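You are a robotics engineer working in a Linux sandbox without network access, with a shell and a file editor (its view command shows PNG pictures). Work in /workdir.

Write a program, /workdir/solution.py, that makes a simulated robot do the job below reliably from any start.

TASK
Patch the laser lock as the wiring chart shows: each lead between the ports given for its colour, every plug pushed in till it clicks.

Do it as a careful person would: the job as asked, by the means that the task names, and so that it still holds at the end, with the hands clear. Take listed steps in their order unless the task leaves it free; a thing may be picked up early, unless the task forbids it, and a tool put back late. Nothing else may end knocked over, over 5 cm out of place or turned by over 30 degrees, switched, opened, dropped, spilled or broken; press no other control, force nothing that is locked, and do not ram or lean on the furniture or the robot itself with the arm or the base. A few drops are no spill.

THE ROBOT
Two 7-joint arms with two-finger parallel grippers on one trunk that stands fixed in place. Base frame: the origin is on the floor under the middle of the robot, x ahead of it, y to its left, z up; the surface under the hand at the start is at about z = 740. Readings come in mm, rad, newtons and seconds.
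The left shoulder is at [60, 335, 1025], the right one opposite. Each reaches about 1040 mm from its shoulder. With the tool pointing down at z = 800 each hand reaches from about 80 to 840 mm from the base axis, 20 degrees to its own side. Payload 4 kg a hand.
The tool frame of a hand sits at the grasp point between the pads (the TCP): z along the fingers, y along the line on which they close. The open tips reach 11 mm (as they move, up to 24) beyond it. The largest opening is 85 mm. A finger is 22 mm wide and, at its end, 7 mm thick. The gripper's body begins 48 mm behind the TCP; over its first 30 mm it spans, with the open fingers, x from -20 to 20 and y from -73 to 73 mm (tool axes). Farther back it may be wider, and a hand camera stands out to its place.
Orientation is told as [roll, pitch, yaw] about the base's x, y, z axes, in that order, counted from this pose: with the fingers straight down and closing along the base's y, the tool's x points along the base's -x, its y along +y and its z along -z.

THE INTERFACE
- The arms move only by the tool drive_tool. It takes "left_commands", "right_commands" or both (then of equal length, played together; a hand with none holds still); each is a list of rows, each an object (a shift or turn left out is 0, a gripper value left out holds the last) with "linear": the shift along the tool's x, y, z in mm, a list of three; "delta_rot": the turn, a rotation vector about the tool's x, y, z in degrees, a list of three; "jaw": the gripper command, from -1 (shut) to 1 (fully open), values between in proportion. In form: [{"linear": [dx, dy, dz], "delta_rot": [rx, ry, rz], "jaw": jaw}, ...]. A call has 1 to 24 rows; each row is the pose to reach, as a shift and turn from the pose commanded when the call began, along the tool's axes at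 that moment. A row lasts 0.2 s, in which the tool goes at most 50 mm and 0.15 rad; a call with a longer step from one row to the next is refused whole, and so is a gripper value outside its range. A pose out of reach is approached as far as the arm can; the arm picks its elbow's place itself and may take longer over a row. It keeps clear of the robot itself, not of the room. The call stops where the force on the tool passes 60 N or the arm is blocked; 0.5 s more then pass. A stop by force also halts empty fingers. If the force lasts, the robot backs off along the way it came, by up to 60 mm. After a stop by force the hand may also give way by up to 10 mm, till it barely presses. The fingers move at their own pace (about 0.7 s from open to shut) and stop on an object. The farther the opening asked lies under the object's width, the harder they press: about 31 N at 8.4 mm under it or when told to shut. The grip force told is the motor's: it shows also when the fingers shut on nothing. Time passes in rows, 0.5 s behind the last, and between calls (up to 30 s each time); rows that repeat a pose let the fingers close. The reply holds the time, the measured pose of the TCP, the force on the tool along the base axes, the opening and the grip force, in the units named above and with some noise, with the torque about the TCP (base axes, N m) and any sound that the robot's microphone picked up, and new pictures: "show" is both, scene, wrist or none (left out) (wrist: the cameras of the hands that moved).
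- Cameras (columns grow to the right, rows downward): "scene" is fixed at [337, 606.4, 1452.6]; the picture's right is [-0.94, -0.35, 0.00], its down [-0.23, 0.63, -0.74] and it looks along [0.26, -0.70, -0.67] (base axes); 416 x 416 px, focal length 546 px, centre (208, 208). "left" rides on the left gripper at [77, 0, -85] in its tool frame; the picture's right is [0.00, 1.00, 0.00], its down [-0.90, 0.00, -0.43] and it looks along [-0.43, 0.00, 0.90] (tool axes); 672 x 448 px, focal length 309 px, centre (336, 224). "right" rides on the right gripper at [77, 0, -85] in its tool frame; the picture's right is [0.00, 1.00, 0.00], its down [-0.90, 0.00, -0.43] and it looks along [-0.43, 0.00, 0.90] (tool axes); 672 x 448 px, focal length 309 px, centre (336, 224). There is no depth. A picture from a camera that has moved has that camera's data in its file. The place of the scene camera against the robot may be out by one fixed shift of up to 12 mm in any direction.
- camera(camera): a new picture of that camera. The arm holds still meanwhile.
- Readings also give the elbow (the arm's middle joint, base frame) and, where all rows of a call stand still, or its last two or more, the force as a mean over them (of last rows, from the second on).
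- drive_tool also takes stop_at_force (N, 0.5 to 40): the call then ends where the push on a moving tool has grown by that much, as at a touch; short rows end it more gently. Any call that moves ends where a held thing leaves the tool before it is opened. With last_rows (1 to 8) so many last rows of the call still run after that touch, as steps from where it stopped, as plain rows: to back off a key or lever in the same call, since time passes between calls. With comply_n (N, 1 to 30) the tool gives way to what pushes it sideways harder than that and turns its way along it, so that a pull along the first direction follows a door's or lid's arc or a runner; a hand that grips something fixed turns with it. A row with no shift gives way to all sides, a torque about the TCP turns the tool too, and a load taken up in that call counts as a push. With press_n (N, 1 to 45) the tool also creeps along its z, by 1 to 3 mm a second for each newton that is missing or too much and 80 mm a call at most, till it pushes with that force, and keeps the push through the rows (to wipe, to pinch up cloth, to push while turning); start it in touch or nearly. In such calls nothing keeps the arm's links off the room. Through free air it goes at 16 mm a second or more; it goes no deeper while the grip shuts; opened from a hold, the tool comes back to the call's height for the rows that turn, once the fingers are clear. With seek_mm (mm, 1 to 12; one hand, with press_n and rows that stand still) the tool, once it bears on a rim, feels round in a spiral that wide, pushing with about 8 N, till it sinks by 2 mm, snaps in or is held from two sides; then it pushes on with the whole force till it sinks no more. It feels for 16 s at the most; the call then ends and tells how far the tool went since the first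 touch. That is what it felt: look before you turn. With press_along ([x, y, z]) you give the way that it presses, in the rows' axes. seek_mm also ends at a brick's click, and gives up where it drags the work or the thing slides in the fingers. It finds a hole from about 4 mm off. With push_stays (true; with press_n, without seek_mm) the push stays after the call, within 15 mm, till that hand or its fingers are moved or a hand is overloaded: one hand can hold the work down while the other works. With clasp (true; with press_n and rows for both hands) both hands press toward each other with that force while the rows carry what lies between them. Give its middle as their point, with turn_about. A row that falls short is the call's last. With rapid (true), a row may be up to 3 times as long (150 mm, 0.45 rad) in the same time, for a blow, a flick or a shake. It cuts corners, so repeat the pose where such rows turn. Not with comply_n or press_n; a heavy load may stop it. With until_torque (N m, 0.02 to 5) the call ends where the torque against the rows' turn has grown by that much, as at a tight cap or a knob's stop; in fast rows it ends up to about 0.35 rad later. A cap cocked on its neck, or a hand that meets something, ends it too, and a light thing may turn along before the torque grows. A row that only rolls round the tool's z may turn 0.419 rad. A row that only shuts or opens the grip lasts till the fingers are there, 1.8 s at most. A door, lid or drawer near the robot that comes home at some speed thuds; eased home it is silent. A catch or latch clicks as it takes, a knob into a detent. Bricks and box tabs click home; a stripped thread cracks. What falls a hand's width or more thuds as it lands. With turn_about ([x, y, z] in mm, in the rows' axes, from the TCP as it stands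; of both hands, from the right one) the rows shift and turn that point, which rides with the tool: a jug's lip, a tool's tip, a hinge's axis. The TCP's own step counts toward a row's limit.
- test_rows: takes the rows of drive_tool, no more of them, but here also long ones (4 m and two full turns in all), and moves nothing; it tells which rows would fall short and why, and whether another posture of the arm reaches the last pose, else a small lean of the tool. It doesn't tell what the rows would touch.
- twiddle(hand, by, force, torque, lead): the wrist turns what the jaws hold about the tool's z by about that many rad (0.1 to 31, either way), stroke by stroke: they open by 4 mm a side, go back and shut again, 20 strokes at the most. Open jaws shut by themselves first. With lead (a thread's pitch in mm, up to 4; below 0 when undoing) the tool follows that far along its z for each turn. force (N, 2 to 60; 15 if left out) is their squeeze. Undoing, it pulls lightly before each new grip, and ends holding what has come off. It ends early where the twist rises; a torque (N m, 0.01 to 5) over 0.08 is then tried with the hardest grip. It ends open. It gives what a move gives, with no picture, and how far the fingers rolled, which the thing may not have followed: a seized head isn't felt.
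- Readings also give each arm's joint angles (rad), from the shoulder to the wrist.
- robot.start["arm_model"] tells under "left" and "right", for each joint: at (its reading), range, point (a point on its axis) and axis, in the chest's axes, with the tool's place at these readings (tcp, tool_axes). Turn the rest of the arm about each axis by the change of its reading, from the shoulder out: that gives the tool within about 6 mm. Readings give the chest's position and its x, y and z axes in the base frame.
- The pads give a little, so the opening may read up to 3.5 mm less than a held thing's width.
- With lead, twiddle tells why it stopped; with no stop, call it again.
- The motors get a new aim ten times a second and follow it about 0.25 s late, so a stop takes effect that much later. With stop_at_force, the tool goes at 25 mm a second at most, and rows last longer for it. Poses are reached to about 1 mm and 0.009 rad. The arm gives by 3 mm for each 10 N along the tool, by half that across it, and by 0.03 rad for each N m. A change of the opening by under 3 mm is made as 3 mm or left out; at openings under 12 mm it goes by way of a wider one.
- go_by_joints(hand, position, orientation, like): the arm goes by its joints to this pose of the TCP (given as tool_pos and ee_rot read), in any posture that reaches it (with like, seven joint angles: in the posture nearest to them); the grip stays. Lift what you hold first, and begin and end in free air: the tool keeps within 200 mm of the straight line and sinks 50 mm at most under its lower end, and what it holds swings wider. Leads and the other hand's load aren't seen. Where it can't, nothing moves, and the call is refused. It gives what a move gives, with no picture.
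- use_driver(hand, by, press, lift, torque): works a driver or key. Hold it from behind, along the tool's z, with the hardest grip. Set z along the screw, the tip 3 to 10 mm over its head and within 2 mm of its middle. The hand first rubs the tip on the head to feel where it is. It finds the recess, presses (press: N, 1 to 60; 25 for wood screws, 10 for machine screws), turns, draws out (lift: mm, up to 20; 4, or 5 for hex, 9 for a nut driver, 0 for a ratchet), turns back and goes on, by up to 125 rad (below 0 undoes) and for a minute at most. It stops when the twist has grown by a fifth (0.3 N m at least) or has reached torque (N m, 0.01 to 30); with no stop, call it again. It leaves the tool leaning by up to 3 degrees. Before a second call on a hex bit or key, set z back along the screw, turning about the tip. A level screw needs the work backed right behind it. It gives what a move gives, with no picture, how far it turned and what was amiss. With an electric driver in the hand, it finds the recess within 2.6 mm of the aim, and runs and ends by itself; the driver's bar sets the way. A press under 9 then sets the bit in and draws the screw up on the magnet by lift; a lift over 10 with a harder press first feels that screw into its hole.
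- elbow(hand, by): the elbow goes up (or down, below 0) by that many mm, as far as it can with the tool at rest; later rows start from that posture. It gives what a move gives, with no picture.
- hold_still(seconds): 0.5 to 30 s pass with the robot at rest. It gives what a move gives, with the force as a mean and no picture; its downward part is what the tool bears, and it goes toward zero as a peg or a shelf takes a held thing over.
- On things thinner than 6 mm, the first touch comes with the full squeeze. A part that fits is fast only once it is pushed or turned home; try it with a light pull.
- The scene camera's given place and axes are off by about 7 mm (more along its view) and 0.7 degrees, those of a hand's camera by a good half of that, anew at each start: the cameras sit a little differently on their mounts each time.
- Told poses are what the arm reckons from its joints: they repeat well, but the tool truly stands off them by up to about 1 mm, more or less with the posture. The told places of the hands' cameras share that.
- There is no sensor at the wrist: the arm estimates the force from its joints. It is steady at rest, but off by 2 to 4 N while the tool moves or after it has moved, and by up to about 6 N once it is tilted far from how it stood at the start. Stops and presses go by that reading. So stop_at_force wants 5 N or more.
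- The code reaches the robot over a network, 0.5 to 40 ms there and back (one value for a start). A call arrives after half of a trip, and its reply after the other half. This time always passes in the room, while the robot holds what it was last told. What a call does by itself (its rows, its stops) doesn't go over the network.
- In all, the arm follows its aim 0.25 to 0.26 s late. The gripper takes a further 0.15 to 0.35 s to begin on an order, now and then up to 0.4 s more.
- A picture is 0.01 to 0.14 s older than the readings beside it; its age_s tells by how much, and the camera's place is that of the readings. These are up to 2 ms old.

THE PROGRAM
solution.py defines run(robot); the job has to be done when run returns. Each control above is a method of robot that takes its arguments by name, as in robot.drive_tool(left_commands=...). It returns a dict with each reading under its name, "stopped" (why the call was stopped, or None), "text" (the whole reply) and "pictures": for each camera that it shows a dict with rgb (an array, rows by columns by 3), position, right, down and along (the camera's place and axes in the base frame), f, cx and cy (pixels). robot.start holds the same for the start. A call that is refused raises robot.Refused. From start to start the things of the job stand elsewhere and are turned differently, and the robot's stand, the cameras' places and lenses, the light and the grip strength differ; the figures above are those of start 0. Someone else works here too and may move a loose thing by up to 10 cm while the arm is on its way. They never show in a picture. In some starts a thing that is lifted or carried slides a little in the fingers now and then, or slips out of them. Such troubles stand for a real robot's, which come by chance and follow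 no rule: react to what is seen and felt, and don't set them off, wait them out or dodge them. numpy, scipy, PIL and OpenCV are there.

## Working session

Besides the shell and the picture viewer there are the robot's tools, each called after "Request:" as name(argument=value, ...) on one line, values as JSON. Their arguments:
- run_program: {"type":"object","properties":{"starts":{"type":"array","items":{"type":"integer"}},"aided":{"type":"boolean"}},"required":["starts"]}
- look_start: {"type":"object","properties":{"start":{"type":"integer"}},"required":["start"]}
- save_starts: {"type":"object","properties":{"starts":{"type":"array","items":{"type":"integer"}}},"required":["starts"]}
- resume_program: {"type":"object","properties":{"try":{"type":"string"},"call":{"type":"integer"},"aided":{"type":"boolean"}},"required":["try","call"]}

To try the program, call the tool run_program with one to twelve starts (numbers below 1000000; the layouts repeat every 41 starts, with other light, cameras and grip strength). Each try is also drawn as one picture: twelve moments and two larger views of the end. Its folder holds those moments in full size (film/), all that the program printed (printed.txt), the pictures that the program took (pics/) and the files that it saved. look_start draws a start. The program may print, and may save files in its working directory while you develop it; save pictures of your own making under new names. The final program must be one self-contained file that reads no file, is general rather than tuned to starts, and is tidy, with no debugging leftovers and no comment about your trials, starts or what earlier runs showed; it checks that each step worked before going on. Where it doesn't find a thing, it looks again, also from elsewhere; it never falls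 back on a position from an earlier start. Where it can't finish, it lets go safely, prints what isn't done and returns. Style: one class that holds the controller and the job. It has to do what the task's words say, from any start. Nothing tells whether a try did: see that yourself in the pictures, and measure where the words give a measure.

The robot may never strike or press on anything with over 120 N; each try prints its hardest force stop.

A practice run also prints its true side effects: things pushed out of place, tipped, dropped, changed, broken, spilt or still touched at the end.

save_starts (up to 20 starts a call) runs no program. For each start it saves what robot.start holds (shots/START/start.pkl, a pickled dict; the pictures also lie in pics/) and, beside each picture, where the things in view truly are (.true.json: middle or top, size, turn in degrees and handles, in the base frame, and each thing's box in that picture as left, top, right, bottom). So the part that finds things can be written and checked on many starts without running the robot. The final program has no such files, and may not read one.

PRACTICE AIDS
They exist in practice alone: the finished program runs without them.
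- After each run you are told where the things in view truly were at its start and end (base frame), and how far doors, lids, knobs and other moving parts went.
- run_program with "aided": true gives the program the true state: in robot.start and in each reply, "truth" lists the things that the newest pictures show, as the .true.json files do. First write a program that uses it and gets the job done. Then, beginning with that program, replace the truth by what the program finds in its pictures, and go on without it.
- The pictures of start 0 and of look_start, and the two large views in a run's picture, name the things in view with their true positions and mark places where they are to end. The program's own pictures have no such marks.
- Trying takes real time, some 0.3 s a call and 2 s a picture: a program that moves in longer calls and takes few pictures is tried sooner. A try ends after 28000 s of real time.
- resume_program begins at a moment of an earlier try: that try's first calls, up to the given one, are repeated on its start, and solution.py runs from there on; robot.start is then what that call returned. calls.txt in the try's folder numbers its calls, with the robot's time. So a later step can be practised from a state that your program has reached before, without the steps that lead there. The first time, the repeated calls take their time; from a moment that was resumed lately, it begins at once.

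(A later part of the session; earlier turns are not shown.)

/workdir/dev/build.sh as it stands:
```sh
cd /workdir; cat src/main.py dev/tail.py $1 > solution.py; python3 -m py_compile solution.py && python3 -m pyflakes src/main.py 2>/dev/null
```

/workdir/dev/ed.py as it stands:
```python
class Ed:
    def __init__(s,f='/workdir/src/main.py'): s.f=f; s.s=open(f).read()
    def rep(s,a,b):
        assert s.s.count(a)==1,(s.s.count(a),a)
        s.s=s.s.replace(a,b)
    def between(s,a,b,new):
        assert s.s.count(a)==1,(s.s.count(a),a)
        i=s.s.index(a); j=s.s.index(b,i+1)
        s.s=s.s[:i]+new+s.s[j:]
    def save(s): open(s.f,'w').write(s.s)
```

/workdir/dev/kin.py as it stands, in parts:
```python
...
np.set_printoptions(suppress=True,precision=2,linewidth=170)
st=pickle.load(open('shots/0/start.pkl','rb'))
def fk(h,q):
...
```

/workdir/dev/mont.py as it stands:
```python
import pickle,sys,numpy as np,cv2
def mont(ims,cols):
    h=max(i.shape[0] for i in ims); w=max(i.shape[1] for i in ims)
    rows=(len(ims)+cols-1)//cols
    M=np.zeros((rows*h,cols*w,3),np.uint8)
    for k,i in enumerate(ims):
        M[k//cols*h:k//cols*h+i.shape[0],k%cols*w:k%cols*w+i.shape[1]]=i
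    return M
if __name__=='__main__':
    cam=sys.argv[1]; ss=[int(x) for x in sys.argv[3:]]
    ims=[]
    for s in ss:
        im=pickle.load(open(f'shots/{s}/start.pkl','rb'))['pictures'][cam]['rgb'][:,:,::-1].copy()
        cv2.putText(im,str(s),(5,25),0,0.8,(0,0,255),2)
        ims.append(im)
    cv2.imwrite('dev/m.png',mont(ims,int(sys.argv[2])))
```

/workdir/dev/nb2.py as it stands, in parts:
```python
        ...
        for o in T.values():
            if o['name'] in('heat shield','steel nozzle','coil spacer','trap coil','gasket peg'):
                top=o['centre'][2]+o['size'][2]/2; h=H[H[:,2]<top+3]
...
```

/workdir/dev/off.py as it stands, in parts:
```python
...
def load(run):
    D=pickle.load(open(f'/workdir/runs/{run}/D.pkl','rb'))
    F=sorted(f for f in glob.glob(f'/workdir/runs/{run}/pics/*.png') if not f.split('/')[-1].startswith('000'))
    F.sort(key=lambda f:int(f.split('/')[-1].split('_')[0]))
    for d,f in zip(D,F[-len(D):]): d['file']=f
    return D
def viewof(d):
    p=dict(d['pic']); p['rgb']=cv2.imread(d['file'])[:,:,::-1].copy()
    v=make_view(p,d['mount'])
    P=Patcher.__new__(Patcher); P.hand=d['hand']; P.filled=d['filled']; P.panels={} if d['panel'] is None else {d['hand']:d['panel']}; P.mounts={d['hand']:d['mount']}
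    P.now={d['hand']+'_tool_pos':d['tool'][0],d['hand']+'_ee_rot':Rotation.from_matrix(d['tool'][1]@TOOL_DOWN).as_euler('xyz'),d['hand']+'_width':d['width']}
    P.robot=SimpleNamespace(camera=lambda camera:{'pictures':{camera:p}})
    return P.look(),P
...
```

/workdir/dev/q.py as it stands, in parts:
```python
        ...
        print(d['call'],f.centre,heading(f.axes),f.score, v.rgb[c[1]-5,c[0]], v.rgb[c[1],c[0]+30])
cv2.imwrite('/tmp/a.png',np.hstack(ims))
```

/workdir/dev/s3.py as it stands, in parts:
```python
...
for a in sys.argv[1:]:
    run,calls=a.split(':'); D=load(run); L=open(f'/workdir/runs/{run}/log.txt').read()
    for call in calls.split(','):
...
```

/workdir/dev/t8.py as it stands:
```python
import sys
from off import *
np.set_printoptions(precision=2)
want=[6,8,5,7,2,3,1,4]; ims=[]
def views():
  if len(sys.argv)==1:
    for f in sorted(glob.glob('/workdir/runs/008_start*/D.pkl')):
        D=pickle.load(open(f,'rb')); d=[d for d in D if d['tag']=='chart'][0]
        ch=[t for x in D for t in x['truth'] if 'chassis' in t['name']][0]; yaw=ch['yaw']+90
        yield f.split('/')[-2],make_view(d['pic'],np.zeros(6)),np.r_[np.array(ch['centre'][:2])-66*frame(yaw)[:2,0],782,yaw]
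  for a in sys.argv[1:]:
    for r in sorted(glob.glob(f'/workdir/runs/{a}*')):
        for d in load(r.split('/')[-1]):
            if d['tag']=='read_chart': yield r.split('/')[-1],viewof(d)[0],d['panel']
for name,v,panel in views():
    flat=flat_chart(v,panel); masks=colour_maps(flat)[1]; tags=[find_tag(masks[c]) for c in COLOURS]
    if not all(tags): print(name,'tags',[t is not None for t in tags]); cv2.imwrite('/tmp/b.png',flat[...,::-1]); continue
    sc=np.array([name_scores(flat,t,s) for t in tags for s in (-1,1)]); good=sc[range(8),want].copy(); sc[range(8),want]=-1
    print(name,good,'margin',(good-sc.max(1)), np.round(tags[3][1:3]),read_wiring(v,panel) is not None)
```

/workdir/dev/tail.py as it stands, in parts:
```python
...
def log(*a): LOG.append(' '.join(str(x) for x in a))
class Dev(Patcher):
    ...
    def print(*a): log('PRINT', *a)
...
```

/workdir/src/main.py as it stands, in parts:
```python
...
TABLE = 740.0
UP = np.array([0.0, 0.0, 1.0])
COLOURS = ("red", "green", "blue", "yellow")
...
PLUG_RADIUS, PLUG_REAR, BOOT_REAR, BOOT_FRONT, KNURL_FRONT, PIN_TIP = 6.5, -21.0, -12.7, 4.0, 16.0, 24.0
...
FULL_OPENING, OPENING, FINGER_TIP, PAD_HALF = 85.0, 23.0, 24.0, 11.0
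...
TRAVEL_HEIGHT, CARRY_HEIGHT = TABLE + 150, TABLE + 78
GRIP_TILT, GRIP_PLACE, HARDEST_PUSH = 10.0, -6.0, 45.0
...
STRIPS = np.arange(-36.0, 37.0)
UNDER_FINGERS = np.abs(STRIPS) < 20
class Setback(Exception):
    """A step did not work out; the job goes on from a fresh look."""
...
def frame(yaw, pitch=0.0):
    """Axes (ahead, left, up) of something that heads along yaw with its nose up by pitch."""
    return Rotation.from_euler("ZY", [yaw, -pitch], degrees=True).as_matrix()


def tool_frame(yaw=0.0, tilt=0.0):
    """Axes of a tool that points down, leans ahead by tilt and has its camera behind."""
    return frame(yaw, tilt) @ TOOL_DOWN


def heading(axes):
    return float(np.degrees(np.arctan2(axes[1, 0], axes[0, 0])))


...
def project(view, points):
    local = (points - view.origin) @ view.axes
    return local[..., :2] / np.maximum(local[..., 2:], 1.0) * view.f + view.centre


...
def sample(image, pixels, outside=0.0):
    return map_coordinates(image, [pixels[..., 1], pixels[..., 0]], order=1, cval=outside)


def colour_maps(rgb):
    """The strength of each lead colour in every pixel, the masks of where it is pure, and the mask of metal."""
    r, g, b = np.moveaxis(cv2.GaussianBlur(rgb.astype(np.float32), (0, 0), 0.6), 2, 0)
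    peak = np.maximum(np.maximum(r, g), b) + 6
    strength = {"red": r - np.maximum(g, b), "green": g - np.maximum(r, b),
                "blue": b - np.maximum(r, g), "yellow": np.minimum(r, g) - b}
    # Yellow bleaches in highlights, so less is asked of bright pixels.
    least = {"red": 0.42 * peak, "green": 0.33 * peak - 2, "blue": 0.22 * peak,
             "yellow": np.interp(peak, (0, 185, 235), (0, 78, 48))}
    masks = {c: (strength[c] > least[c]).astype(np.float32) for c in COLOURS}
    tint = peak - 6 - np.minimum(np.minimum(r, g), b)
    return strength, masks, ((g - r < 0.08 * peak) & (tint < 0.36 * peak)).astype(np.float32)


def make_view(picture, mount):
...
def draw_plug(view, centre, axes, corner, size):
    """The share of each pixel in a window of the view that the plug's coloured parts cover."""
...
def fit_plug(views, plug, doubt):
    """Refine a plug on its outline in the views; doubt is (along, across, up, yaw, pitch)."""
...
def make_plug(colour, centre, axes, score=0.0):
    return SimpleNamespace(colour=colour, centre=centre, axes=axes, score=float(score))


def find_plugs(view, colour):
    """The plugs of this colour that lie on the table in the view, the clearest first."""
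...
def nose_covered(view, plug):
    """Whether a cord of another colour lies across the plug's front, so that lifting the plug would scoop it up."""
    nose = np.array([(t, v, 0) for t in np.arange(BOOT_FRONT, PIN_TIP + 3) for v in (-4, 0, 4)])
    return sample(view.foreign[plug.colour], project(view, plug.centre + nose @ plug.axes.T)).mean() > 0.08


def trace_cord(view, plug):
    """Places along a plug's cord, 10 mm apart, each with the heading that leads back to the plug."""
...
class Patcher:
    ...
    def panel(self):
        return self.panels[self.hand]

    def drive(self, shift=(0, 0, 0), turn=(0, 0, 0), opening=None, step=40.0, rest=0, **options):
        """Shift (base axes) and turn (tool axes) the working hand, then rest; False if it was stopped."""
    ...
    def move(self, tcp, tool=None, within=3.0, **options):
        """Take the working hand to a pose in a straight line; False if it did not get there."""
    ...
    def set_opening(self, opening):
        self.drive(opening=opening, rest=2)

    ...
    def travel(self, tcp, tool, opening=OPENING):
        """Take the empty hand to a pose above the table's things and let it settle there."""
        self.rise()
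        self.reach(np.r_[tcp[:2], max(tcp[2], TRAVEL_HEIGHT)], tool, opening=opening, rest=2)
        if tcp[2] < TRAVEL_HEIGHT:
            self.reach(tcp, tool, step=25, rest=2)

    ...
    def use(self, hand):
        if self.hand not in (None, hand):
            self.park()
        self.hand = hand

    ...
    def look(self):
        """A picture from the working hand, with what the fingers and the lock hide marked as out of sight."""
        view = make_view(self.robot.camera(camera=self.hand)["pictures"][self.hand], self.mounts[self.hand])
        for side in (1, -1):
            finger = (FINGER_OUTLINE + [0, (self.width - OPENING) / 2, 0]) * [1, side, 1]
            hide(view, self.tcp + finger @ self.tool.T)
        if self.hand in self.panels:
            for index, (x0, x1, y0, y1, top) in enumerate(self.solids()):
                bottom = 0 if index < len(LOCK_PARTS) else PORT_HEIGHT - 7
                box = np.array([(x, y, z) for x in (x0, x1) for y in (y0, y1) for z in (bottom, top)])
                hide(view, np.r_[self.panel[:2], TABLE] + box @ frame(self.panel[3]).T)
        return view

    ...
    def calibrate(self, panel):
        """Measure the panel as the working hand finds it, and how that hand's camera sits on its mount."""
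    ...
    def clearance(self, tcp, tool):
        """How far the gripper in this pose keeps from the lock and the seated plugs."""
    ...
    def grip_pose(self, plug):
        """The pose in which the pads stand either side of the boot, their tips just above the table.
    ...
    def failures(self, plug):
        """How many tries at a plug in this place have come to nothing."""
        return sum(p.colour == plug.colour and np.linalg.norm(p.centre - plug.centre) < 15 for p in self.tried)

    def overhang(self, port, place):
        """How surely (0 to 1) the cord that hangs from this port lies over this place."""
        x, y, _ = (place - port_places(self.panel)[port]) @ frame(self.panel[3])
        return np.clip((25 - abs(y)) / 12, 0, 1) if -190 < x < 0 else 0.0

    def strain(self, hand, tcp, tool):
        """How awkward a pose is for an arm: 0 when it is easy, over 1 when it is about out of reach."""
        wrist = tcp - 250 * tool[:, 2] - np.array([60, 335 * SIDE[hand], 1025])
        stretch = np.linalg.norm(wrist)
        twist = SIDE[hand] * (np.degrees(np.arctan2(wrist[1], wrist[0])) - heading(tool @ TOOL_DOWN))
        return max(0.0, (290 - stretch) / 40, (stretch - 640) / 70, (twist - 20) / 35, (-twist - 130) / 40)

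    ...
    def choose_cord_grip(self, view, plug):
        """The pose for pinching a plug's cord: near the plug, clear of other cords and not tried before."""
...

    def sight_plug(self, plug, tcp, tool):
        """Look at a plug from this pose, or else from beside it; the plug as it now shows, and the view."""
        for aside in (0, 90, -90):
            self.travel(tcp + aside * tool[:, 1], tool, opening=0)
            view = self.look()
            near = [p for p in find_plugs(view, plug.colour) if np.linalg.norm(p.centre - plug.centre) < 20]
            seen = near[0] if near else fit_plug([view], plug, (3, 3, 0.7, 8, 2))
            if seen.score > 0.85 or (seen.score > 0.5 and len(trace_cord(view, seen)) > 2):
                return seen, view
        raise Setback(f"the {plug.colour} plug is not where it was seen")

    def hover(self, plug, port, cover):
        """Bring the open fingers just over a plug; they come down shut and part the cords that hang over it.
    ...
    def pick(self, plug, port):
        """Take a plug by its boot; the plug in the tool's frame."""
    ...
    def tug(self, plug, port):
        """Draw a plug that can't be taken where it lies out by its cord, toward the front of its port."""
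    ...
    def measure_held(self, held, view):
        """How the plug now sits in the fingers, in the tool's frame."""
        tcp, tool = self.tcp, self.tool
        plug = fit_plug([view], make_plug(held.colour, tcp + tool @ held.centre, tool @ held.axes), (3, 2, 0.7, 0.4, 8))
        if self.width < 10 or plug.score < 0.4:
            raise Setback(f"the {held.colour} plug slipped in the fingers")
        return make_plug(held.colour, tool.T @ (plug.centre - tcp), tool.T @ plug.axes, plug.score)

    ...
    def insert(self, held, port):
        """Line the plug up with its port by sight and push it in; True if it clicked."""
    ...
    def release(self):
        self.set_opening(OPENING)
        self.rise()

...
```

```bash
cd /workdir && cp src/main.py src/v4.py && python3 - <<'E'
import sys; sys.path.insert(0,'dev')
from ed import Ed
e=Ed()
e.between("    own = {part: sample(view.masks[colour], uv, float(part","def draw_plug(",'''    own = {part: sample(view.masks[colour], uv, float(part == "neck")) for part, uv in pixels.items()}
    metal = sample(np.maximum(view.metal, 0.5 * view.foreign[colour]) * view.sight, pixels["knurl"]).mean(-1)
    # Colour on one side alone may be a neighbour, so the freer side counts most.
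    flank, neck = (np.sort([own[part][..., ::2].mean(-1), own[part][..., 1::2].mean(-1)], 0).T @ [0.75, 0.25]
                   for part in ("flank", "neck"))
    return (0.5 * own["boot"].mean(-1) + 0.2 * own["relief"].mean(-1) + 0.3 * metal
            - 0.5 * own["knurl"].mean(-1) - 0.3 * flank.T - 0.6 * neck.T)


''')
e.save()
E
cd dev; cat > t12.py <<'E'
import sys
from off import *
import main, v4
from multiprocessing import Pool
def one(a):
    run,d=a; v,P=viewof(d); out=[]
    for c in COLOURS:
        A=v4.find_plugs(v,c); B=main.find_plugs(v,c)
        for p in B:
            if all(np.linalg.norm(p.centre-q.centre)>6 for q in A): out.append(('new',run,d['call'],p,v))
        for p in A:
            if all(np.linalg.norm(p.centre-q.centre)>6 for q in B): out.append(('lost',run,d['call'],p,v))
    res=[]
    for k,run,call,p,v in out:
        g=np.stack(np.meshgrid(np.linspace(35,-35,105),np.linspace(40,-60,150)),-1)
        im=cv2.remap(v.rgb[:,:,::-1].copy(),project(v,p.centre+np.dstack([g[...,1],g[...,0],0*g[...,0]])@p.axes.T).astype(np.float32),None,cv2.INTER_CUBIC)
        cv2.putText(im,f'{k[0]}{p.colour[0]} {p.score:.2f} {len(trace_cord(v,p))}',(2,12),0,.42,(255,255,255),1); res.append((k,run,p.colour,p.centre,im))
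    return res
jobs=[(r,d) for r in sys.argv[1:] for d in load(r) if d['tag'] in('survey','sight_plug')]
R=[x for r in Pool(8).map(one,jobs) for x in r]; U=[]
for x in R:
    if all(x[:3]!=u[:3] or np.linalg.norm(x[3]-u[3])>8 for u in U): U.append(x)
print(len(jobs),len(R),len(U))
ims=[u[4] for u in U][:72]
while len(ims)%12: ims.append(ims[0]*0)
cv2.imwrite('/tmp/a.png',np.vstack([np.hstack(ims[i:i+12]) for i in range(0,len(ims),12)]))
E
nproc; time python3 t12.py 019_start17 019_start15 019_start9 019_start11 019_start13 014_start6 014_start3
```

```text
2
489 137 55
real	2m56.829s
user	5m38.275s
sys	0m10.570s
```

View /tmp/a.png

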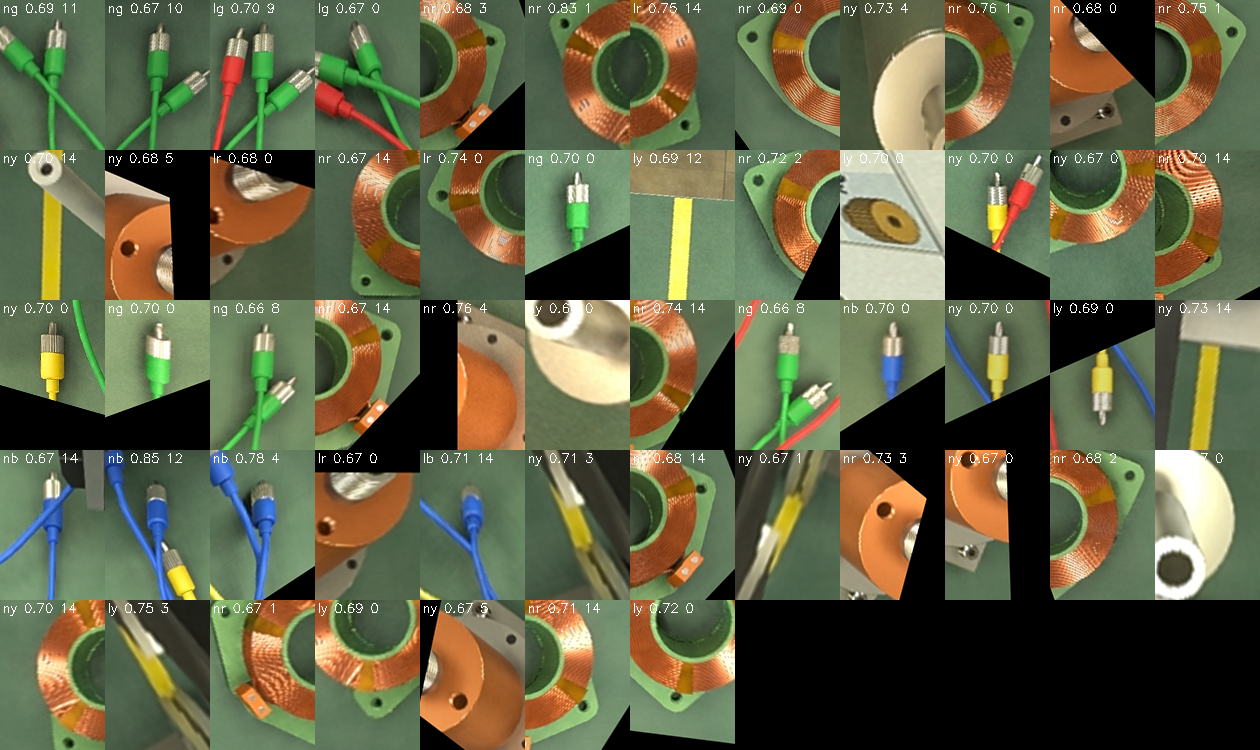

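```bash
cd /workdir && cp src/v4.py src/main.py && cd dev && ls ../shots | tr '\n' ' '; cat > t13.py <<'E'
from off import *
import collections
S=collections.defaultdict(list)
for f in sorted(glob.glob('/workdir/shots/*/start.pkl')):
    st=pickle.load(open(f,'rb'))
    for cam in('left','right'):
        j=glob.glob(f.replace('start.pkl',f'pics/*{cam}.true.json'))
        if not j: continue
        T=json.load(open(j[0])); T=T if isinstance(T,list) else T.get('things',T)
        rgb=st['pictures'][cam]['rgb']; _,masks,_=colour_maps(rgb); r,g,b=np.moveaxis(cv2.GaussianBlur(rgb.astype(np.float32),(0,0),.6),2,0)
        for t in T:
            box=t.get('box'); n=t['name']
            if not box: continue
            x0,y0,x1,y1=[max(0,int(x)) for x in box]; sl=np.s_[y0:y1,x0:x1]
            for c,q in(('red',(g-b)/np.maximum(r-b,1)),('yellow',(r-g)/np.maximum(r-b,1))):
                if n==c+' plug' or 'trap coil' in n:
                    m=masks[c][sl]>0
                    if m.sum()>15: S[c,n].append(np.percentile(q[sl][m],[10,50,90]))
for k,v in S.items(): v=np.array(v); print(k,len(v),'p10 min',v[:,0].min().round(2),'med',np.percentile(v[:,1],[0,50,100]).round(2).tolist(),'p90 max',v[:,2].max().round(2))
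E
python3 t13.py
```

```text
0 1 10 11 12 13 14 15 16 17 18 19 2 20 21 22 23 24 25 26 27 28 29 3 30 31 32 33 34 35 36 37 38 39 4 5 6 7 8 9 ('yellow', 'yellow plug') 155 p10 min -0.16 med [-0.05, 0.09, 0.22] p90 max 0.25
('red', 'red plug') 157 p10 min 0.04 med [0.05, 0.08, 0.12] p90 max 0.22
('red', 'trap coil') 14 p10 min 0.31 med [0.32, 0.35, 0.38] p90 max 0.4
('yellow', 'trap coil') 14 p10 min 0.06 med [0.37, 0.45, 0.55] p90 max 0.64
```

```bash
cd /workdir && python3 - <<'E'
import sys; sys.path.insert(0,'dev')
from ed import Ed
e=Ed()
e.between("    masks = {c: (strength[c] > least[c])","    tint = peak",'''    # Red and yellow are told from copper and orange by their hue, and a mask ends where its colour has fallen to half.
    hue = {"red": g - b < 0.26 * (r - b), "yellow": r - g < 0.31 * (r - b)}
    masks = {c: ((strength[c] > np.maximum(least[c], 0.56 * cv2.dilate(strength[c], np.ones((5, 5))))) & hue.get(c, True))
             .astype(np.float32) for c in COLOURS}
''')
e.save()
t=open('dev/t12.py').read()
t=t.replace("v,P=viewof(d); out=[]","v,P=viewof(d); out=[]; p=dict(d['pic'],rgb=v.rgb); w=v4.make_view(p,d['mount']); w.sight=v.sight; ds=[]").replace("v4.find_plugs(v,c)","v4.find_plugs(w,c)")
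t=t.replace("        for p in A:\n","        ds+=[(c,p.score,q.score,np.linalg.norm(p.centre-q.centre)) for p in B for q in A if np.linalg.norm(p.centre-q.centre)<6]\n        for p in A:\n")
t=t.replace("    return res\n","    return res,ds\n").replace("R=[x for r in Pool(8).map(one,jobs) for x in r]; U=[]","O=Pool(2).map(one,jobs); R=[x for r,_ in O for x in r]; U=[]\nfor c in COLOURS:\n    a=np.array([x[1:] for _,r in O for x in r if x[0]==c]); print(c,len(a),'new/old',[f'{x:.3f}' for x in a[:,:2].mean(0)],'worse',(a[:,0]<a[:,1]-.08).sum(),'better',(a[:,0]>a[:,1]+.08).sum(),'shift',[f'{x:.2f}' for x in np.percentile(a[:,2],[50,95,100])])")
open('dev/t12.py','w').write(t)
E
cd dev; time python3 t12.py 019_start17 019_start15 019_start9 019_start11 019_start13 014_start6 014_start3
```

```text
red 336 new/old ['0.997', '0.997'] worse 0 better 0 shift ['0.12', '0.36', '0.76']
green 207 new/old ['0.940', '0.929'] worse 0 better 15 shift ['0.17', '1.01', '2.57']
blue 361 new/old ['0.974', '0.970'] worse 1 better 4 shift ['0.14', '0.41', '1.51']
yellow 266 new/old ['0.969', '0.973'] worse 9 better 4 shift ['0.18', '0.52', '3.99']
489 232 58
real	2m11.034s
user	4m9.989s
sys	0m5.827s
```

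View /tmp/a.png

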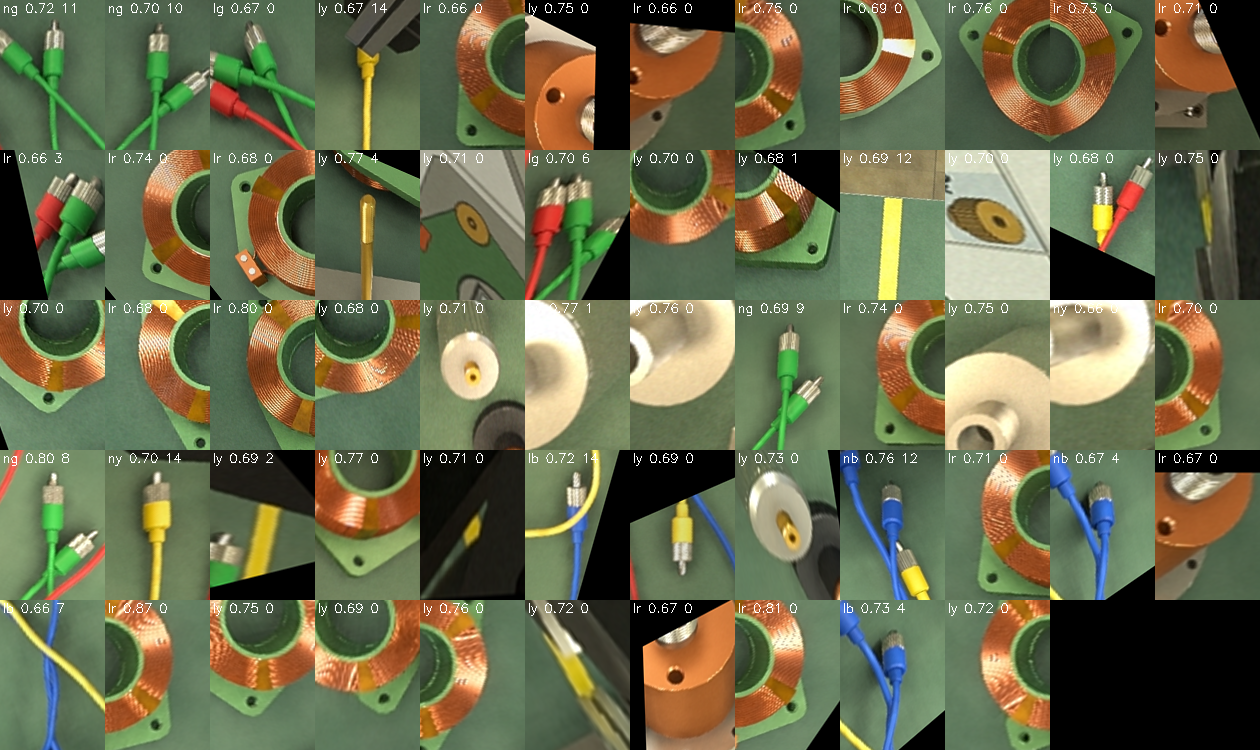

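```bash
cd /workdir && python3 - <<'E'
import sys; sys.path.insert(0,'dev')
from ed import Ed
e=Ed()
e.rep("from types import SimpleNamespace\n","from itertools import product\nfrom types import SimpleNamespace\n")
e.between("def clutter(view, colour","def nose_covered(",'''def obstacles(view, plug):
    """The mask of all cords and plugs in the view but this plug and the nearest stretch of its cord."""
    mask = np.maximum(view.masks[plug.colour], view.metal)
    body = [(plug.centre + along * plug.axes[:, 0], PLUG_RADIUS + 2.5) for along in (PIN_TIP, BOOT_REAR)]
    lead = body + [(place, 5.0) for place, _ in trace_cord(view, plug)]
    for (start, _), (end, radius) in zip(lead, lead[1:]):
        ends = project(view, np.array([start, end])).round().astype(int).tolist()
        cv2.line(mask, *ends, 0, int(np.clip(2 * radius * view.f / ((end - view.origin) @ view.axes[:, 2]), 1, 99)))
    return np.maximum(view.foreign[plug.colour], mask) * view.sight


def clutter(view, mask, place, yaw):
    """The share of each strip beside a place on the table (at the offsets STRIPS) that a mask covers."""
    spots = np.stack(np.broadcast_arrays(np.arange(-15.0, 16.0, 2), STRIPS[:, None], 0), -1)
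    return sample(mask, project(view, np.r_[place[:2], TABLE + PLUG_RADIUS] + spots @ frame(yaw).T)).mean(1)


def plug_clutter(view, mask, plug):
    return clutter(view, mask, plug.centre + GRIP_PLACE * plug.axes[:, 0], heading(plug.axes))


def plausible(view, plug):
    """Whether a plug shows clearly, or else dimly but with a cord behind it."""
    return plug.score > 0.85 or (plug.score > 0.5 and len(trace_cord(view, plug)) > 2)


''')
e.rep('''                    if all(np.linalg.norm(p.centre - plug.centre) > 11 for p in plugs if p.colour == colour):
                        plug.clutter = plug_clutter(view, plug)[UNDER_FINGERS].mean()
                        plugs.append(plug)
            if any(plug.score > 0.75 and self.failures(plug) < 2 for plug in plugs):
''','''                    if all(np.linalg.norm(p.centre - plug.centre) > 11 for p in plugs if p.colour == colour):
                        plug.clutter = plug_clutter(view, obstacles(view, plug), plug)[UNDER_FINGERS].mean()
                        plugs.append(plug)
            if any(self.failures(plug) < (3 if plug.score > 0.75 else 1) for plug in plugs):
''')
e.rep("if seen.score > 0.85 or (seen.score > 0.5 and len(trace_cord(view, seen)) > 2):","if plausible(view, seen):")
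e.rep("plug.centre) < 15 for p in self.tried)","plug.centre) < 20 for p in self.tried)")
e.between("    def choose_cord_grip(","    # ------------------------------------------------------------------ handling a plug",'''    def choose_pinch(self, view, mask, plug):
        """The pose for pinching a lead at its plug's front or on its cord, clear of others and not tried before."""
        options = []
        for index, (place, yaw) in enumerate([(plug.centre + 8 * plug.axes[:, 0], heading(plug.axes)), *trace_cord(view, plug)]):
            yaw, play = (yaw + 90) % 180 - 90, 7.0 if index else 3.0
            cover = clutter(view, mask, place, yaw)
            cost = (0.01 * index + 0.05 * sum(self.overhang(port, place) for port in self.filled)
                    + 0.2 * sum(np.linalg.norm((place - old)[:2]) < 15 for old in self.tugged))
            for aside, skew in play * np.array([(0, 0), (1, 0), (-1, 0), (0, 3.5), (0, -3.5)]):
                tcp, tool = np.r_[(place + aside * frame(yaw)[:, 1])[:2], TABLE + FINGER_TIP], tool_frame(yaw + skew)
                if self.clearance(tcp, tool) > 5:
                    options.append((cost + cover[np.abs(STRIPS - aside) < 20].mean() + 0.002 * abs(aside) + 0.001 * abs(skew)
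                                    + self.strain(self.hand, tcp, tool) ** 2, tcp, tool))
        if not options:
            raise Setback(f"the {plug.colour} lead can't be reached")
        return min(options, key=lambda option: option[0])[1:]

    def choose_pull(self, view, mask, plug, tcp, tool):
        """The pose to take a pinching hand to from this one, so that the plug comes to lie in the open."""
        axes, options = frame(self.panel[3]), []
        for back, aside, swing in product((0, 30, 60, 90), (-40, -20, 0, 20, 40), (-40, -20, 0, 20, 40)):
            shift = axes @ [-back, aside, 0]
            halfway, there = (make_plug(plug.colour, tcp + share * shift + frame(share * swing) @ (plug.centre - tcp),
                                        frame(share * swing) @ plug.axes) for share in (0.5, 1))
            pose, way = (tcp + shift, frame(swing) @ tool), np.linalg.norm(there.centre - plug.centre)
            cost = (4 * plug_clutter(view, mask, there)[np.abs(STRIPS) < 27].mean()
                    + plug_clutter(view, mask, halfway)[np.abs(STRIPS) < 8].mean()
                    + 0.002 * (way + np.linalg.norm(shift)) + 0.003 * abs(heading(there.axes))
                    + max(0, 16 - self.clearance(*self.grip_pose(there))) / 10 + self.strain(self.hand, *pose) ** 2
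                    + 2 * (way < 25) + 5 * (self.clearance(*pose) < 5 or (pose[0] - self.panel[:3]) @ axes[:, 0] < -250))
            options.append((cost, pose))
        return min(options, key=lambda option: option[0])[1]

''')
e.rep("so after a miss they come straight down, open.","so after two failures they come straight down, open.")
e.rep("if self.misses % 2 else (cover, 0)\n        self.misses += 1\n","if straight else (cover, 0)\n")
e.rep("def hover(self, plug, port, cover):","def hover(self, plug, port, cover, straight):")
e.rep("Parting can drag the plug along, so after two failures they come straight down, open.","Parting can drag the plug along; if told so, they come straight down, open.")
e.rep("def pick(self, plug, port):","def pick(self, plug, port, straight):")
e.rep("self.hover(plug, port, plug_clutter(above, plug))","self.hover(plug, port, plug_clutter(above, obstacles(above, plug), plug), straight)")
e.rep("        self.misses = 0\n        return self.measure_held","        return self.measure_held")
e.rep("        self.misses = 0\n","")
e.rep('''plug alone")
''','''plug alone")
        self.tried.pop()
''')
e.between("    def tug(self, plug, port):","    def measure_held(",'''    def tug(self, plug):
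        """Draw a plug that can't be taken where it lies out into the open."""
        plug, view = self.sight_plug(plug, np.r_[plug.centre[:2], TABLE + 230], tool_frame())
        mask = obstacles(view, plug)
        tcp, tool = self.choose_pinch(view, mask, plug)
        self.tugged.append(tcp)
        self.travel(np.r_[tcp[:2], TRAVEL_HEIGHT], tool)
        self.move(tcp + 16 * UP, tool, stop_at_force=7)
        if self.tcp[2] < tcp[2] + 19:
            self.move(tcp - 2 * UP, tool, step=2, stop_at_force=5)
        if self.tcp[2] > tcp[2] + 5:
            raise Setback(f"something lies under the fingers at the {plug.colour} lead")
        self.set_opening(0)
        if self.width < 1.0:
            raise Setback(f"the fingers missed the {plug.colour} lead")
        self.drive(6 * UP, rest=2)
        if not self.move(*self.choose_pull(view, mask, plug, self.tcp, tool), stop_at_force=7):
            raise Setback(f"the {plug.colour} lead is caught")
        self.release()

''')
e.rep('''        stuck = self.clearance(*self.grip_pose(plug)) < 3 or self.failures(plug) % 3 == 2
        self.tried.append(plug)
        if stuck:
            self.tug(plug, port)
            return
        held = self.pick(plug, port)
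''','''        attempt = self.failures(plug) % 3
        self.tried.append(plug)
        if attempt == 1 or self.clearance(*self.grip_pose(plug)) < 3:
            self.tug(plug)
            return
        held = self.pick(plug, port, straight=attempt == 2)
''')
e.rep("ROUNDS = 26","ROUNDS = 32")
e.rep("for gate in (12.0, 5.0, 2.0):","for gate in (18.0, 9.0, 4.0, 2.0):")
e.rep('''            self.use(hand)
            self.calibrate(panel)
''','''            self.use(hand)
            self.calibrate(self.panels["right"])
''')
e.save()
E
cd dev; cat > t14.py <<'E'
"""draw the tug plan: t14.py RUN:call,..."""
import sys,re,time
from off import *
ims=[]
for a in sys.argv[1:]:
    run,calls=a.split(':'); D=load(run); L=open(f'/workdir/runs/{run}/log.txt').read()
    for call in calls.split(','):
        m=re.search(r'CHOOSE (\w+) \[(.*?)\] yaw (\S+).* #'+call+'\n',L); c=np.array([float(x) for x in m[2].split()])
        d=[d for d in D if d['call']>int(call)][0]
        v,P=viewof(d); P.tugged=[]; p=fit_plug([v],make_plug(m[1],c,frame(float(m[3]))),(3,3,.7,8,2)); t0=time.time()
        mask=obstacles(v,p); tcp,tool=P.choose_pinch(v,mask,p); t2,T2=P.choose_pull(v,mask,p,tcp,tool)
        g=np.stack(np.meshgrid(np.linspace(85,-85,255),np.linspace(70,-130,300)),-1); px=project(v,c+np.dstack([g[...,1],g[...,0],0*g[...,0]])).astype(np.float32)
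        im=cv2.remap(v.rgb[:,:,::-1].copy(),px,None,cv2.INTER_CUBIC); im[cv2.remap(mask.astype(np.float32),px,None,1)>.5]//=2
        uv=lambda q:(int((85-(q-c)[1])*1.5),int((70-(q-c)[0])*1.5))
        for s in(1,-1): cv2.polylines(im,[np.array([uv(tcp+tool@[x,s*y,0]) for x,y in((11,11.5),(11,18.5),(-11,18.5),(-11,11.5))])],True,(255,255,255))
        R=T2@tool.T; q=t2+R@(p.centre-tcp); dr=R@p.axes[:,0]
        cv2.line(im,uv(q-21*dr),uv(q+16*dr),(255,0,255),3); cv2.arrowedLine(im,uv(tcp),uv(t2),(255,255,0),1)
        cv2.putText(im,f'{run[9:]}:{call}{m[1][0]} {p.score:.2f} {time.time()-t0:.1f}s',(4,16),0,.5,(255,255,255),1); ims.append(im)
while len(ims)%5: ims.append(ims[0]*0)
cv2.imwrite('/tmp/a.png',np.vstack([np.hstack(ims[i:i+5]) for i in range(0,len(ims),5)]))
E
python3 t14.py 019_start15:342,426,523 019_start17:477,574,743 019_start9:384,396,467 019_start11:423 019_start13:165,352 014_start6:376 014_start5:333 014_start3:375; python3 t8.py 019 | tail -8 | cut -c1-150
```

```text
019_start10 [0.76 0.81 0.81 0.77 0.77 0.76 0.76 0.7 ] margin [0.16 0.26 0.32 0.26 0.19 0.09 0.31 0.15] [89. 24.] True
019_start11 [0.76 0.79 0.84 0.76 0.76 0.8  0.8  0.73] margin [0.15 0.26 0.34 0.26 0.2  0.13 0.34 0.16] [88. 24.] True
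019_start13 [0.78 0.81 0.82 0.75 0.78 0.78 0.79 0.76] margin [0.18 0.25 0.32 0.24 0.2  0.12 0.32 0.13] [89. 24.] True
019_start15 [0.73 0.77 0.76 0.74 0.8  0.78 0.77 0.73] margin [0.14 0.25 0.29 0.22 0.24 0.13 0.32 0.14] [88. 25.] True
019_start17 [0.76 0.77 0.84 0.75 0.74 0.76 0.77 0.76] margin [0.2  0.24 0.36 0.24 0.16 0.13 0.31 0.18] [88. 26.] True
019_start9 [0.75 0.78 0.79 0.72 0.77 0.79 0.8  0.71] margin [0.15 0.25 0.33 0.24 0.21 0.13 0.37 0.12] [88. 26.] True
```

View /tmp/a.png

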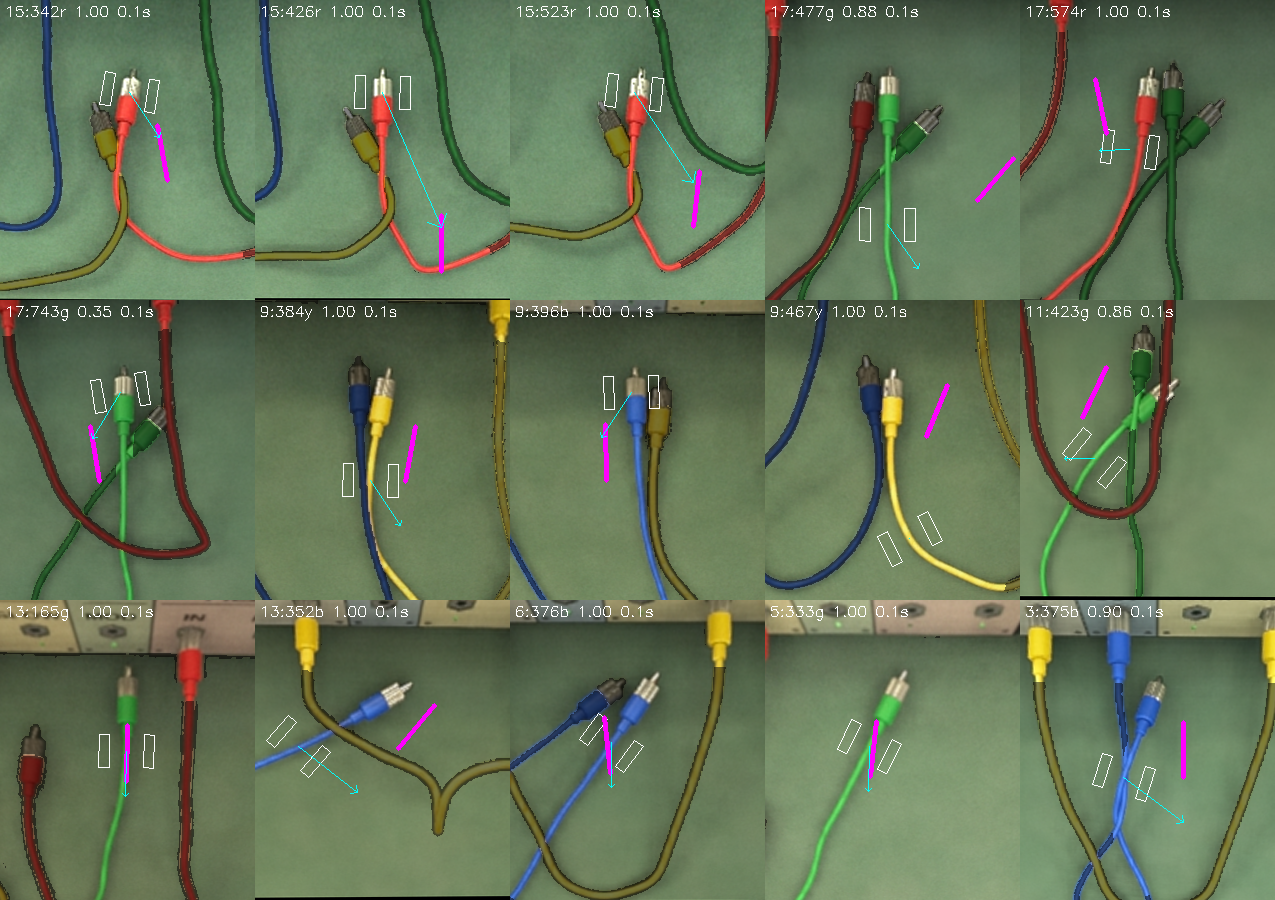

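```bash
cd /workdir && python3 - <<'E'
import sys; sys.path.insert(0,'dev')
from ed import Ed
e=Ed()
e.rep('''            cost = (0.01 * index + 0.05 * sum(self.overhang(port, place) for port in self.filled)
                    + 0.2 * sum(''','''            cost = (0.005 * index + 0.02 * sum(self.overhang(port, place) for port in self.filled)
                    + 0.1 * sum(''')
e.rep("+ 0.002 * abs(aside) + 0.001 * abs(skew)","+ 0.001 * abs(aside) + 0.0005 * abs(skew)")
e.save()
E
cat > dev/resume.py <<'E'

# ===== resume helper: restores the controller's state from an earlier run's D.pkl =====
class Dev(Dev):
    def run(s):
        def when(run, call): return float([l for l in open(f'/workdir/runs/{run}/calls.txt') if l.split()[0] == str(call)][0].split()[1])
        RUN, CALL = min(STATES, key=lambda rc: abs(when(*rc) - s.now['time_s']))
        D = pickle.load(open(f'/workdir/runs/{RUN}/D.pkl', 'rb')); D = [d for d in D if d['call'] <= CALL]
        for d in D:
            if d['panel'] is not None: s.panels[d['hand']] = d['panel']; s.mounts[d['hand']] = d['mount']
        s.filled = set(D[-1]['filled']); s.wiring = {"red": [6, 8], "green": [5, 7], "blue": [2, 3], "yellow": [1, 4]}; s.prepared = True
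        super().run()
E
cat > dev/S.sh <<'E'
cd /workdir; python3 dev/sum.py $1 | sed 's/ F1\/[01]\.[0-9]//g; s/ s1.00//; s/ c0.0[01]//; s/something lies under the fingers/UNDER/' | cut -c1-200
E
(cat dev/resume.py; echo "STATES = [('019_start15', 279), ('019_start17', 297), ('019_start9', 327), ('014_start3', 375)]; ROUNDS = 14") > /tmp/r.py; bash dev/build.sh /tmp/r.py
```

```text
(no output)
```

Request:
resume_program(try="019_start15", call=279)

```text
start 15: the program ran to its end; ended at 913 s after 305 calls; force stops 0; side effects: none; picture: runs/020_start15/film.png
truly, at the start (base frame, mm): yellow patch lead middle [316.0, -41.0, 744.0]; yellow plug middle [413.0, 20.0, 746.0], turned -75.0 degrees; yellow plug middle [430.0, -44.0, 746.0], turned -76.0 degrees; blue patch lead middle [292.0, 104.0, 743.0]; blue plug middle [403.0, 134.0, 746.0], turned -91.0 degrees; blue plug middle [401.0, 68.0, 746.0], turned -91.0 degrees; green patch lead middle [291.0, -205.0, 743.0]; green plug middle [405.0, -202.0, 746.0], turned -106.0 degrees; green plug middle [387.0, -266.0, 746.0], turned -106.0 degrees; red patch lead middle [336.0, -107.0, 744.0]; red plug middle [447.0, -84.0, 746.0], turned -93.0 degrees; red plug middle [442.0, -149.0, 746.0], turned -96.0 degrees; heat shield middle [540.0, 385.0, 797.0], turned -90.0 degrees; steel nozzle middle [415.0, 360.0, 762.0], turned -90.0 degrees; lock chassis middle [629.0, -83.0, 790.0], turned -90.0 degrees; coil spacer middle [580.0, -437.0, 779.0], turned -90.0 degrees
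truly, at the end (base frame, mm): yellow patch lead middle [509.0, -36.0, 824.0]; yellow plug middle [548.0, 77.0, 783.0], turned -88.0 degrees; yellow plug middle [547.0, -60.0, 783.0], turned 93.0 degrees; blue patch lead middle [440.0, 14.0, 761.0]; blue plug middle [547.0, 32.0, 781.0], turned -91.0 degrees; blue plug middle [548.0, -14.0, 781.0], turned -90.0 degrees; green patch lead middle [440.0, -151.0, 762.0]; green plug middle [547.0, -106.0, 782.0], turned -89.0 degrees; green plug middle [547.0, -198.0, 781.0], turned -90.0 degrees; red patch lead middle [465.0, -154.0, 773.0]; red plug middle [546.0, -151.0, 783.0], turned -93.0 degrees; red plug middle [546.0, -243.0, 782.0], turned -92.0 degrees; heat shield middle [540.0, 385.0, 797.0], turned -90.0 degrees; steel nozzle middle [415.0, 360.0, 762.0], turned -90.0 degrees; nozzle gasket middle [395.0, 440.0, 759.0], turned -90.0 degrees; coil spacer middle [580.0, -437.0, 779.0], turned -90.0 degrees
8 filled; t 912.7 ; notes 6
```

Request:
resume_program(try="019_start17", call=297)

```text
start 17: the program ran to its end; ended at 845 s after 248 calls; force stops 0; side effects: none; picture: runs/021_start17/film.png
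truly, at the start (base frame, mm): yellow patch lead middle [332.0, 50.0, 743.0]; yellow plug middle [444.0, 22.0, 746.0], turned -121.0 degrees; yellow plug middle [410.0, -34.0, 746.0], turned -120.0 degrees; blue patch lead middle [340.0, 217.0, 743.0]; blue plug middle [453.0, 200.0, 746.0], turned -115.0 degrees; blue plug middle [425.0, 141.0, 746.0], turned -115.0 degrees; green patch lead middle [340.0, -279.0, 743.0]; green plug middle [434.0, -213.0, 746.0], turned -72.0 degrees; green plug middle [454.0, -276.0, 746.0], turned -72.0 degrees; red patch lead middle [367.0, -71.0, 743.0]; red plug middle [481.0, -60.0, 746.0], turned -100.0 degrees; red plug middle [468.0, -124.0, 746.0], turned -101.0 degrees; lock chassis middle [625.0, -35.0, 790.0], turned -88.0 degrees; coil spacer middle [580.0, -437.0, 779.0], turned -90.0 degrees; heat shield middle [540.0, 385.0, 797.0], turned -90.0 degrees; steel nozzle middle [415.0, 360.0, 762.0], turned -90.0 degrees
truly, at the end (base frame, mm): yellow patch lead middle [436.0, 49.0, 761.0]; yellow plug middle [537.0, 123.0, 782.0], turned -88.0 degrees; yellow plug middle [543.0, -15.0, 782.0], turned -88.0 degrees; blue patch lead middle [433.0, 49.0, 763.0]; blue plug middle [539.0, 77.0, 782.0], turned -88.0 degrees; blue plug middle [541.0, 31.0, 782.0], turned -88.0 degrees; green patch lead middle [448.0, -108.0, 768.0]; green plug middle [548.0, -153.0, 783.0], turned 82.0 degrees; green plug middle [544.0, -61.0, 782.0], turned -87.0 degrees; red patch lead middle [439.0, -153.0, 774.0]; red plug middle [546.0, -107.0, 782.0], turned -88.0 degrees; red plug middle [549.0, -199.0, 782.0], turned -89.0 degrees; heat shield middle [540.0, 385.0, 797.0], turned -90.0 degrees; steel nozzle middle [415.0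, 360.0, 762.0], turned -90.0 degrees; nozzle gasket middle [395.0, 440.0, 759.0], turned -90.0 degrees; coil spacer middle [580.0, -437.0, 779.0], turned -90.0 degrees
8 filled; t 845.2 ; notes 4
```

Request:
resume_program(try="019_start9", call=327)

```text
start 9: the program ran to its end; ended at 759 s after 156 calls; force stops 0; side effects: none; picture: runs/022_start9/film.png
truly, at the start (base frame, mm): yellow patch lead middle [321.0, 127.0, 743.0]; yellow plug middle [432.0, 99.0, 746.0], turned -116.0 degrees; yellow plug middle [399.0, 43.0, 746.0], turned -121.0 degrees; blue patch lead middle [281.0, 216.0, 744.0]; blue plug middle [396.0, 226.0, 746.0], turned -100.0 degrees; blue plug middle [382.0, 169.0, 746.0], turned -101.0 degrees; green patch lead middle [264.0, -250.0, 743.0]; green plug middle [348.0, -172.0, 746.0], turned -64.0 degrees; green plug middle [377.0, -231.0, 746.0], turned -64.0 degrees; red patch lead middle [291.0, -16.0, 743.0]; red plug middle [401.0, -49.0, 746.0], turned -124.0 degrees; red plug middle [364.0, -104.0, 746.0], turned -124.0 degrees; lock chassis middle [570.0, 6.0, 790.0], turned -91.0 degrees; coil spacer middle [530.0, -387.0, 779.0], turned -90.0 degrees; heat shield middle [490.0, 435.0, 797.0], turned -90.0 degrees; steel nozzle middle [365.0, 410.0, 762.0], turned -90.0 degrees
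truly, at the end (base frame, mm): yellow patch lead middle [384.0, 98.0, 761.0]; yellow plug middle [489.0, 168.0, 782.0], turned -90.0 degrees; yellow plug middle [488.0, 30.0, 782.0], turned -91.0 degrees; blue patch lead middle [381.0, 98.0, 764.0]; blue plug middle [489.0, 122.0, 783.0], turned -90.0 degrees; blue plug middle [488.0, 76.0, 782.0], turned -90.0 degrees; green patch lead middle [381.0, -61.0, 761.0]; green plug middle [488.0, -16.0, 782.0], turned -91.0 degrees; green plug middle [487.0, -108.0, 782.0], turned -91.0 degrees; red patch lead middle [380.0, -113.0, 762.0]; red plug middle [487.0, -62.0, 782.0], turned -90.0 degrees; red plug middle [486.0, -154.0, 782.0], turned -91.0 degrees; heat shield middle [490.0, 435.0, 797.0], turned -90.0 degrees; coil spacer middle [530.0, -387.0, 779.0], turned -90.0 degrees; coil spacer middle [530.0, -435.0, 779.0], turned -90.0 degrees; coil spacer middle [530.0, -483.0, 779.0], turned -90.0 degrees
8 filled; t 758.7 ; notes 3
```

```bash
cd /workdir; bash dev/S.sh 02
```

```text
== 020_start15

 #6 b[536, -21] y7 ->3r H(-7,23,-8) H(-7,24,-6) F27 adv11 SHORT G3:3.2 PRESS PINCH7 F17 adv5 ok
 #53 r[452, -67] y-19 c0.09 ->6r STOP#63 !#63 UNDER at the red plug.
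 #69 r[453, -64] y-12 c0.13 ->6r TUG
 #83 r[419, -85] y-12 c0.18 ->6r STOP#93 !#93 UNDER at the red plug.
 #99 y[403, -67] y15 s0.92 c0.23 ->4r STOP#109 !#109 UNDER at the yellow plug.
 #115 r[428, -90] y-18 c0.12 ->6r TUG STOP#120
 #131 r[367, -113] y-17 c0.18 ->6r STOP#141 !#141 UNDER at the red plug.
 #149 y[354, -96] y6 s0.91 c0.23 ->4r !#156 the yellow plug is no longer where it was.
 #165 r[370, -139] y-42 c0.06 ->6r STOP#173 !#173 UNDER at the red plug.
 #181 r[369, -139] y-42 c0.07 ->6r TUG STOP#186
 #197 y[364, -94] y-23 s0.85 c0.22 ->4r TUG STOP#202
 #211 r[391, -113] y-54 s0.90 c0.14 ->6r STOP#221 H(-4,25,-18) H(-6,26,-17) F17 adv8 RIM F29 adv16 SHORT G6:4.4 PRESS PINCH7 F9 adv3 ok
 #268 y[416, -104] y160 c0.11 ->4l H(-3,21,-20) H(-0,22,-14) F19 adv9 ok G1:0.1 G2:1.4 G3:0.7 G4:0.0 G5:0.3 G6:0.8 G7:0.3 G8:0.2
== 021_start17

 #6 g[486, -172] y6 s0.70 c0.28 ->5r STOP#14 !#14 UNDER at the green plug.
 #20 r[482, -156] y-8 c0.22 ->8r STOP#29 !#29 UNDER at the red plug.
 #35 g[486, -173] y6 s0.70 c0.28 ->5r TUG STOP#40
 #49 g[455, -193] y3 s0.84 c0.13 ->5r STOP#58 !#58 UNDER at the green plug.
 #64 r[482, -156] y-7 ->8r TUG STOP#69
 #78 r[454, -139] y-8 ->8r H(-7,24,-9) H(-7,24,-8) F25 adv10 ok
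 #108 g[456, -190] y-0 s0.82 c0.21 ->7r TUG STOP#113
 #122 g[459, -166] y3 s0.79 c0.13 ->5r STOP#131 !#131 UNDER at the green plug.
 #137 g[459, -166] y5 s0.77 c0.13 ->5r TUG STOP#142
 #151 g[460, -140] y-1 c0.13 ->5r H(-5,21,-11) H(-6,22,-10) F18 adv10 ok
 #201 g[459, -183] y-49 c0.03 ->7r TUG STOP#206
 #215 g[481, -153] y-20 ->7r H(-6,22,-11) H(-7,22,-10) F21 adv9 ok G1:1.1 G2:0.4 G3:0.6 G4:0.3 G5:-0.2 G6:-0.2 G7:-0.8 G8:-0.2
== 022_start9

 #6 y[432, 104] y-8 c0.24 ->1l STOP#16 !#16 UNDER at the yellow plug.
 #22 b[438, 114] y2 s0.98 c0.31 ->3l STOP#31 !#31 UNDER at the blue plug.
 #37 y[431, 99] y-9 c0.25 ->1l TUG STOP#42 !#43 the fingers missed the yellow lead.
 #49 b[438, 116] y2 s0.89 c0.32 ->3l TUG STOP#54
 #63 b[407, 123] y-5 c0.10 ->3l STOP#71 H(-6,26,-10) H(-7,27,-8) F23 adv10 ok
 #94 y[442, 106] y4 ->1l H(-4,23,-11) H(-5,24,-10) F22 adv9 ok
 #123 b[397, 222] y33 ->2l H(-7,25,-11) H(-8,26,-8) F19 adv10 ok G1:0.5 G2:-0.0 G3:0.6 G4:0.6 G5:1.0 G6:0.9 G7:0.8 G8:0.8
```

```bash
cd /workdir && python3 - <<'E'
import sys; sys.path.insert(0,'dev')
from ed import Ed
e=Ed()
e.rep("        if attempt == 1 or self.clearance(*self.grip_pose(plug)) < 3:","        if (attempt == 1 and plug.clutter > 0.02) or self.clearance(*self.grip_pose(plug)) < 3:")
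e.save()
E
cp src/main.py src/v5.py; bash dev/build.sh
```

```text
(no output)
```

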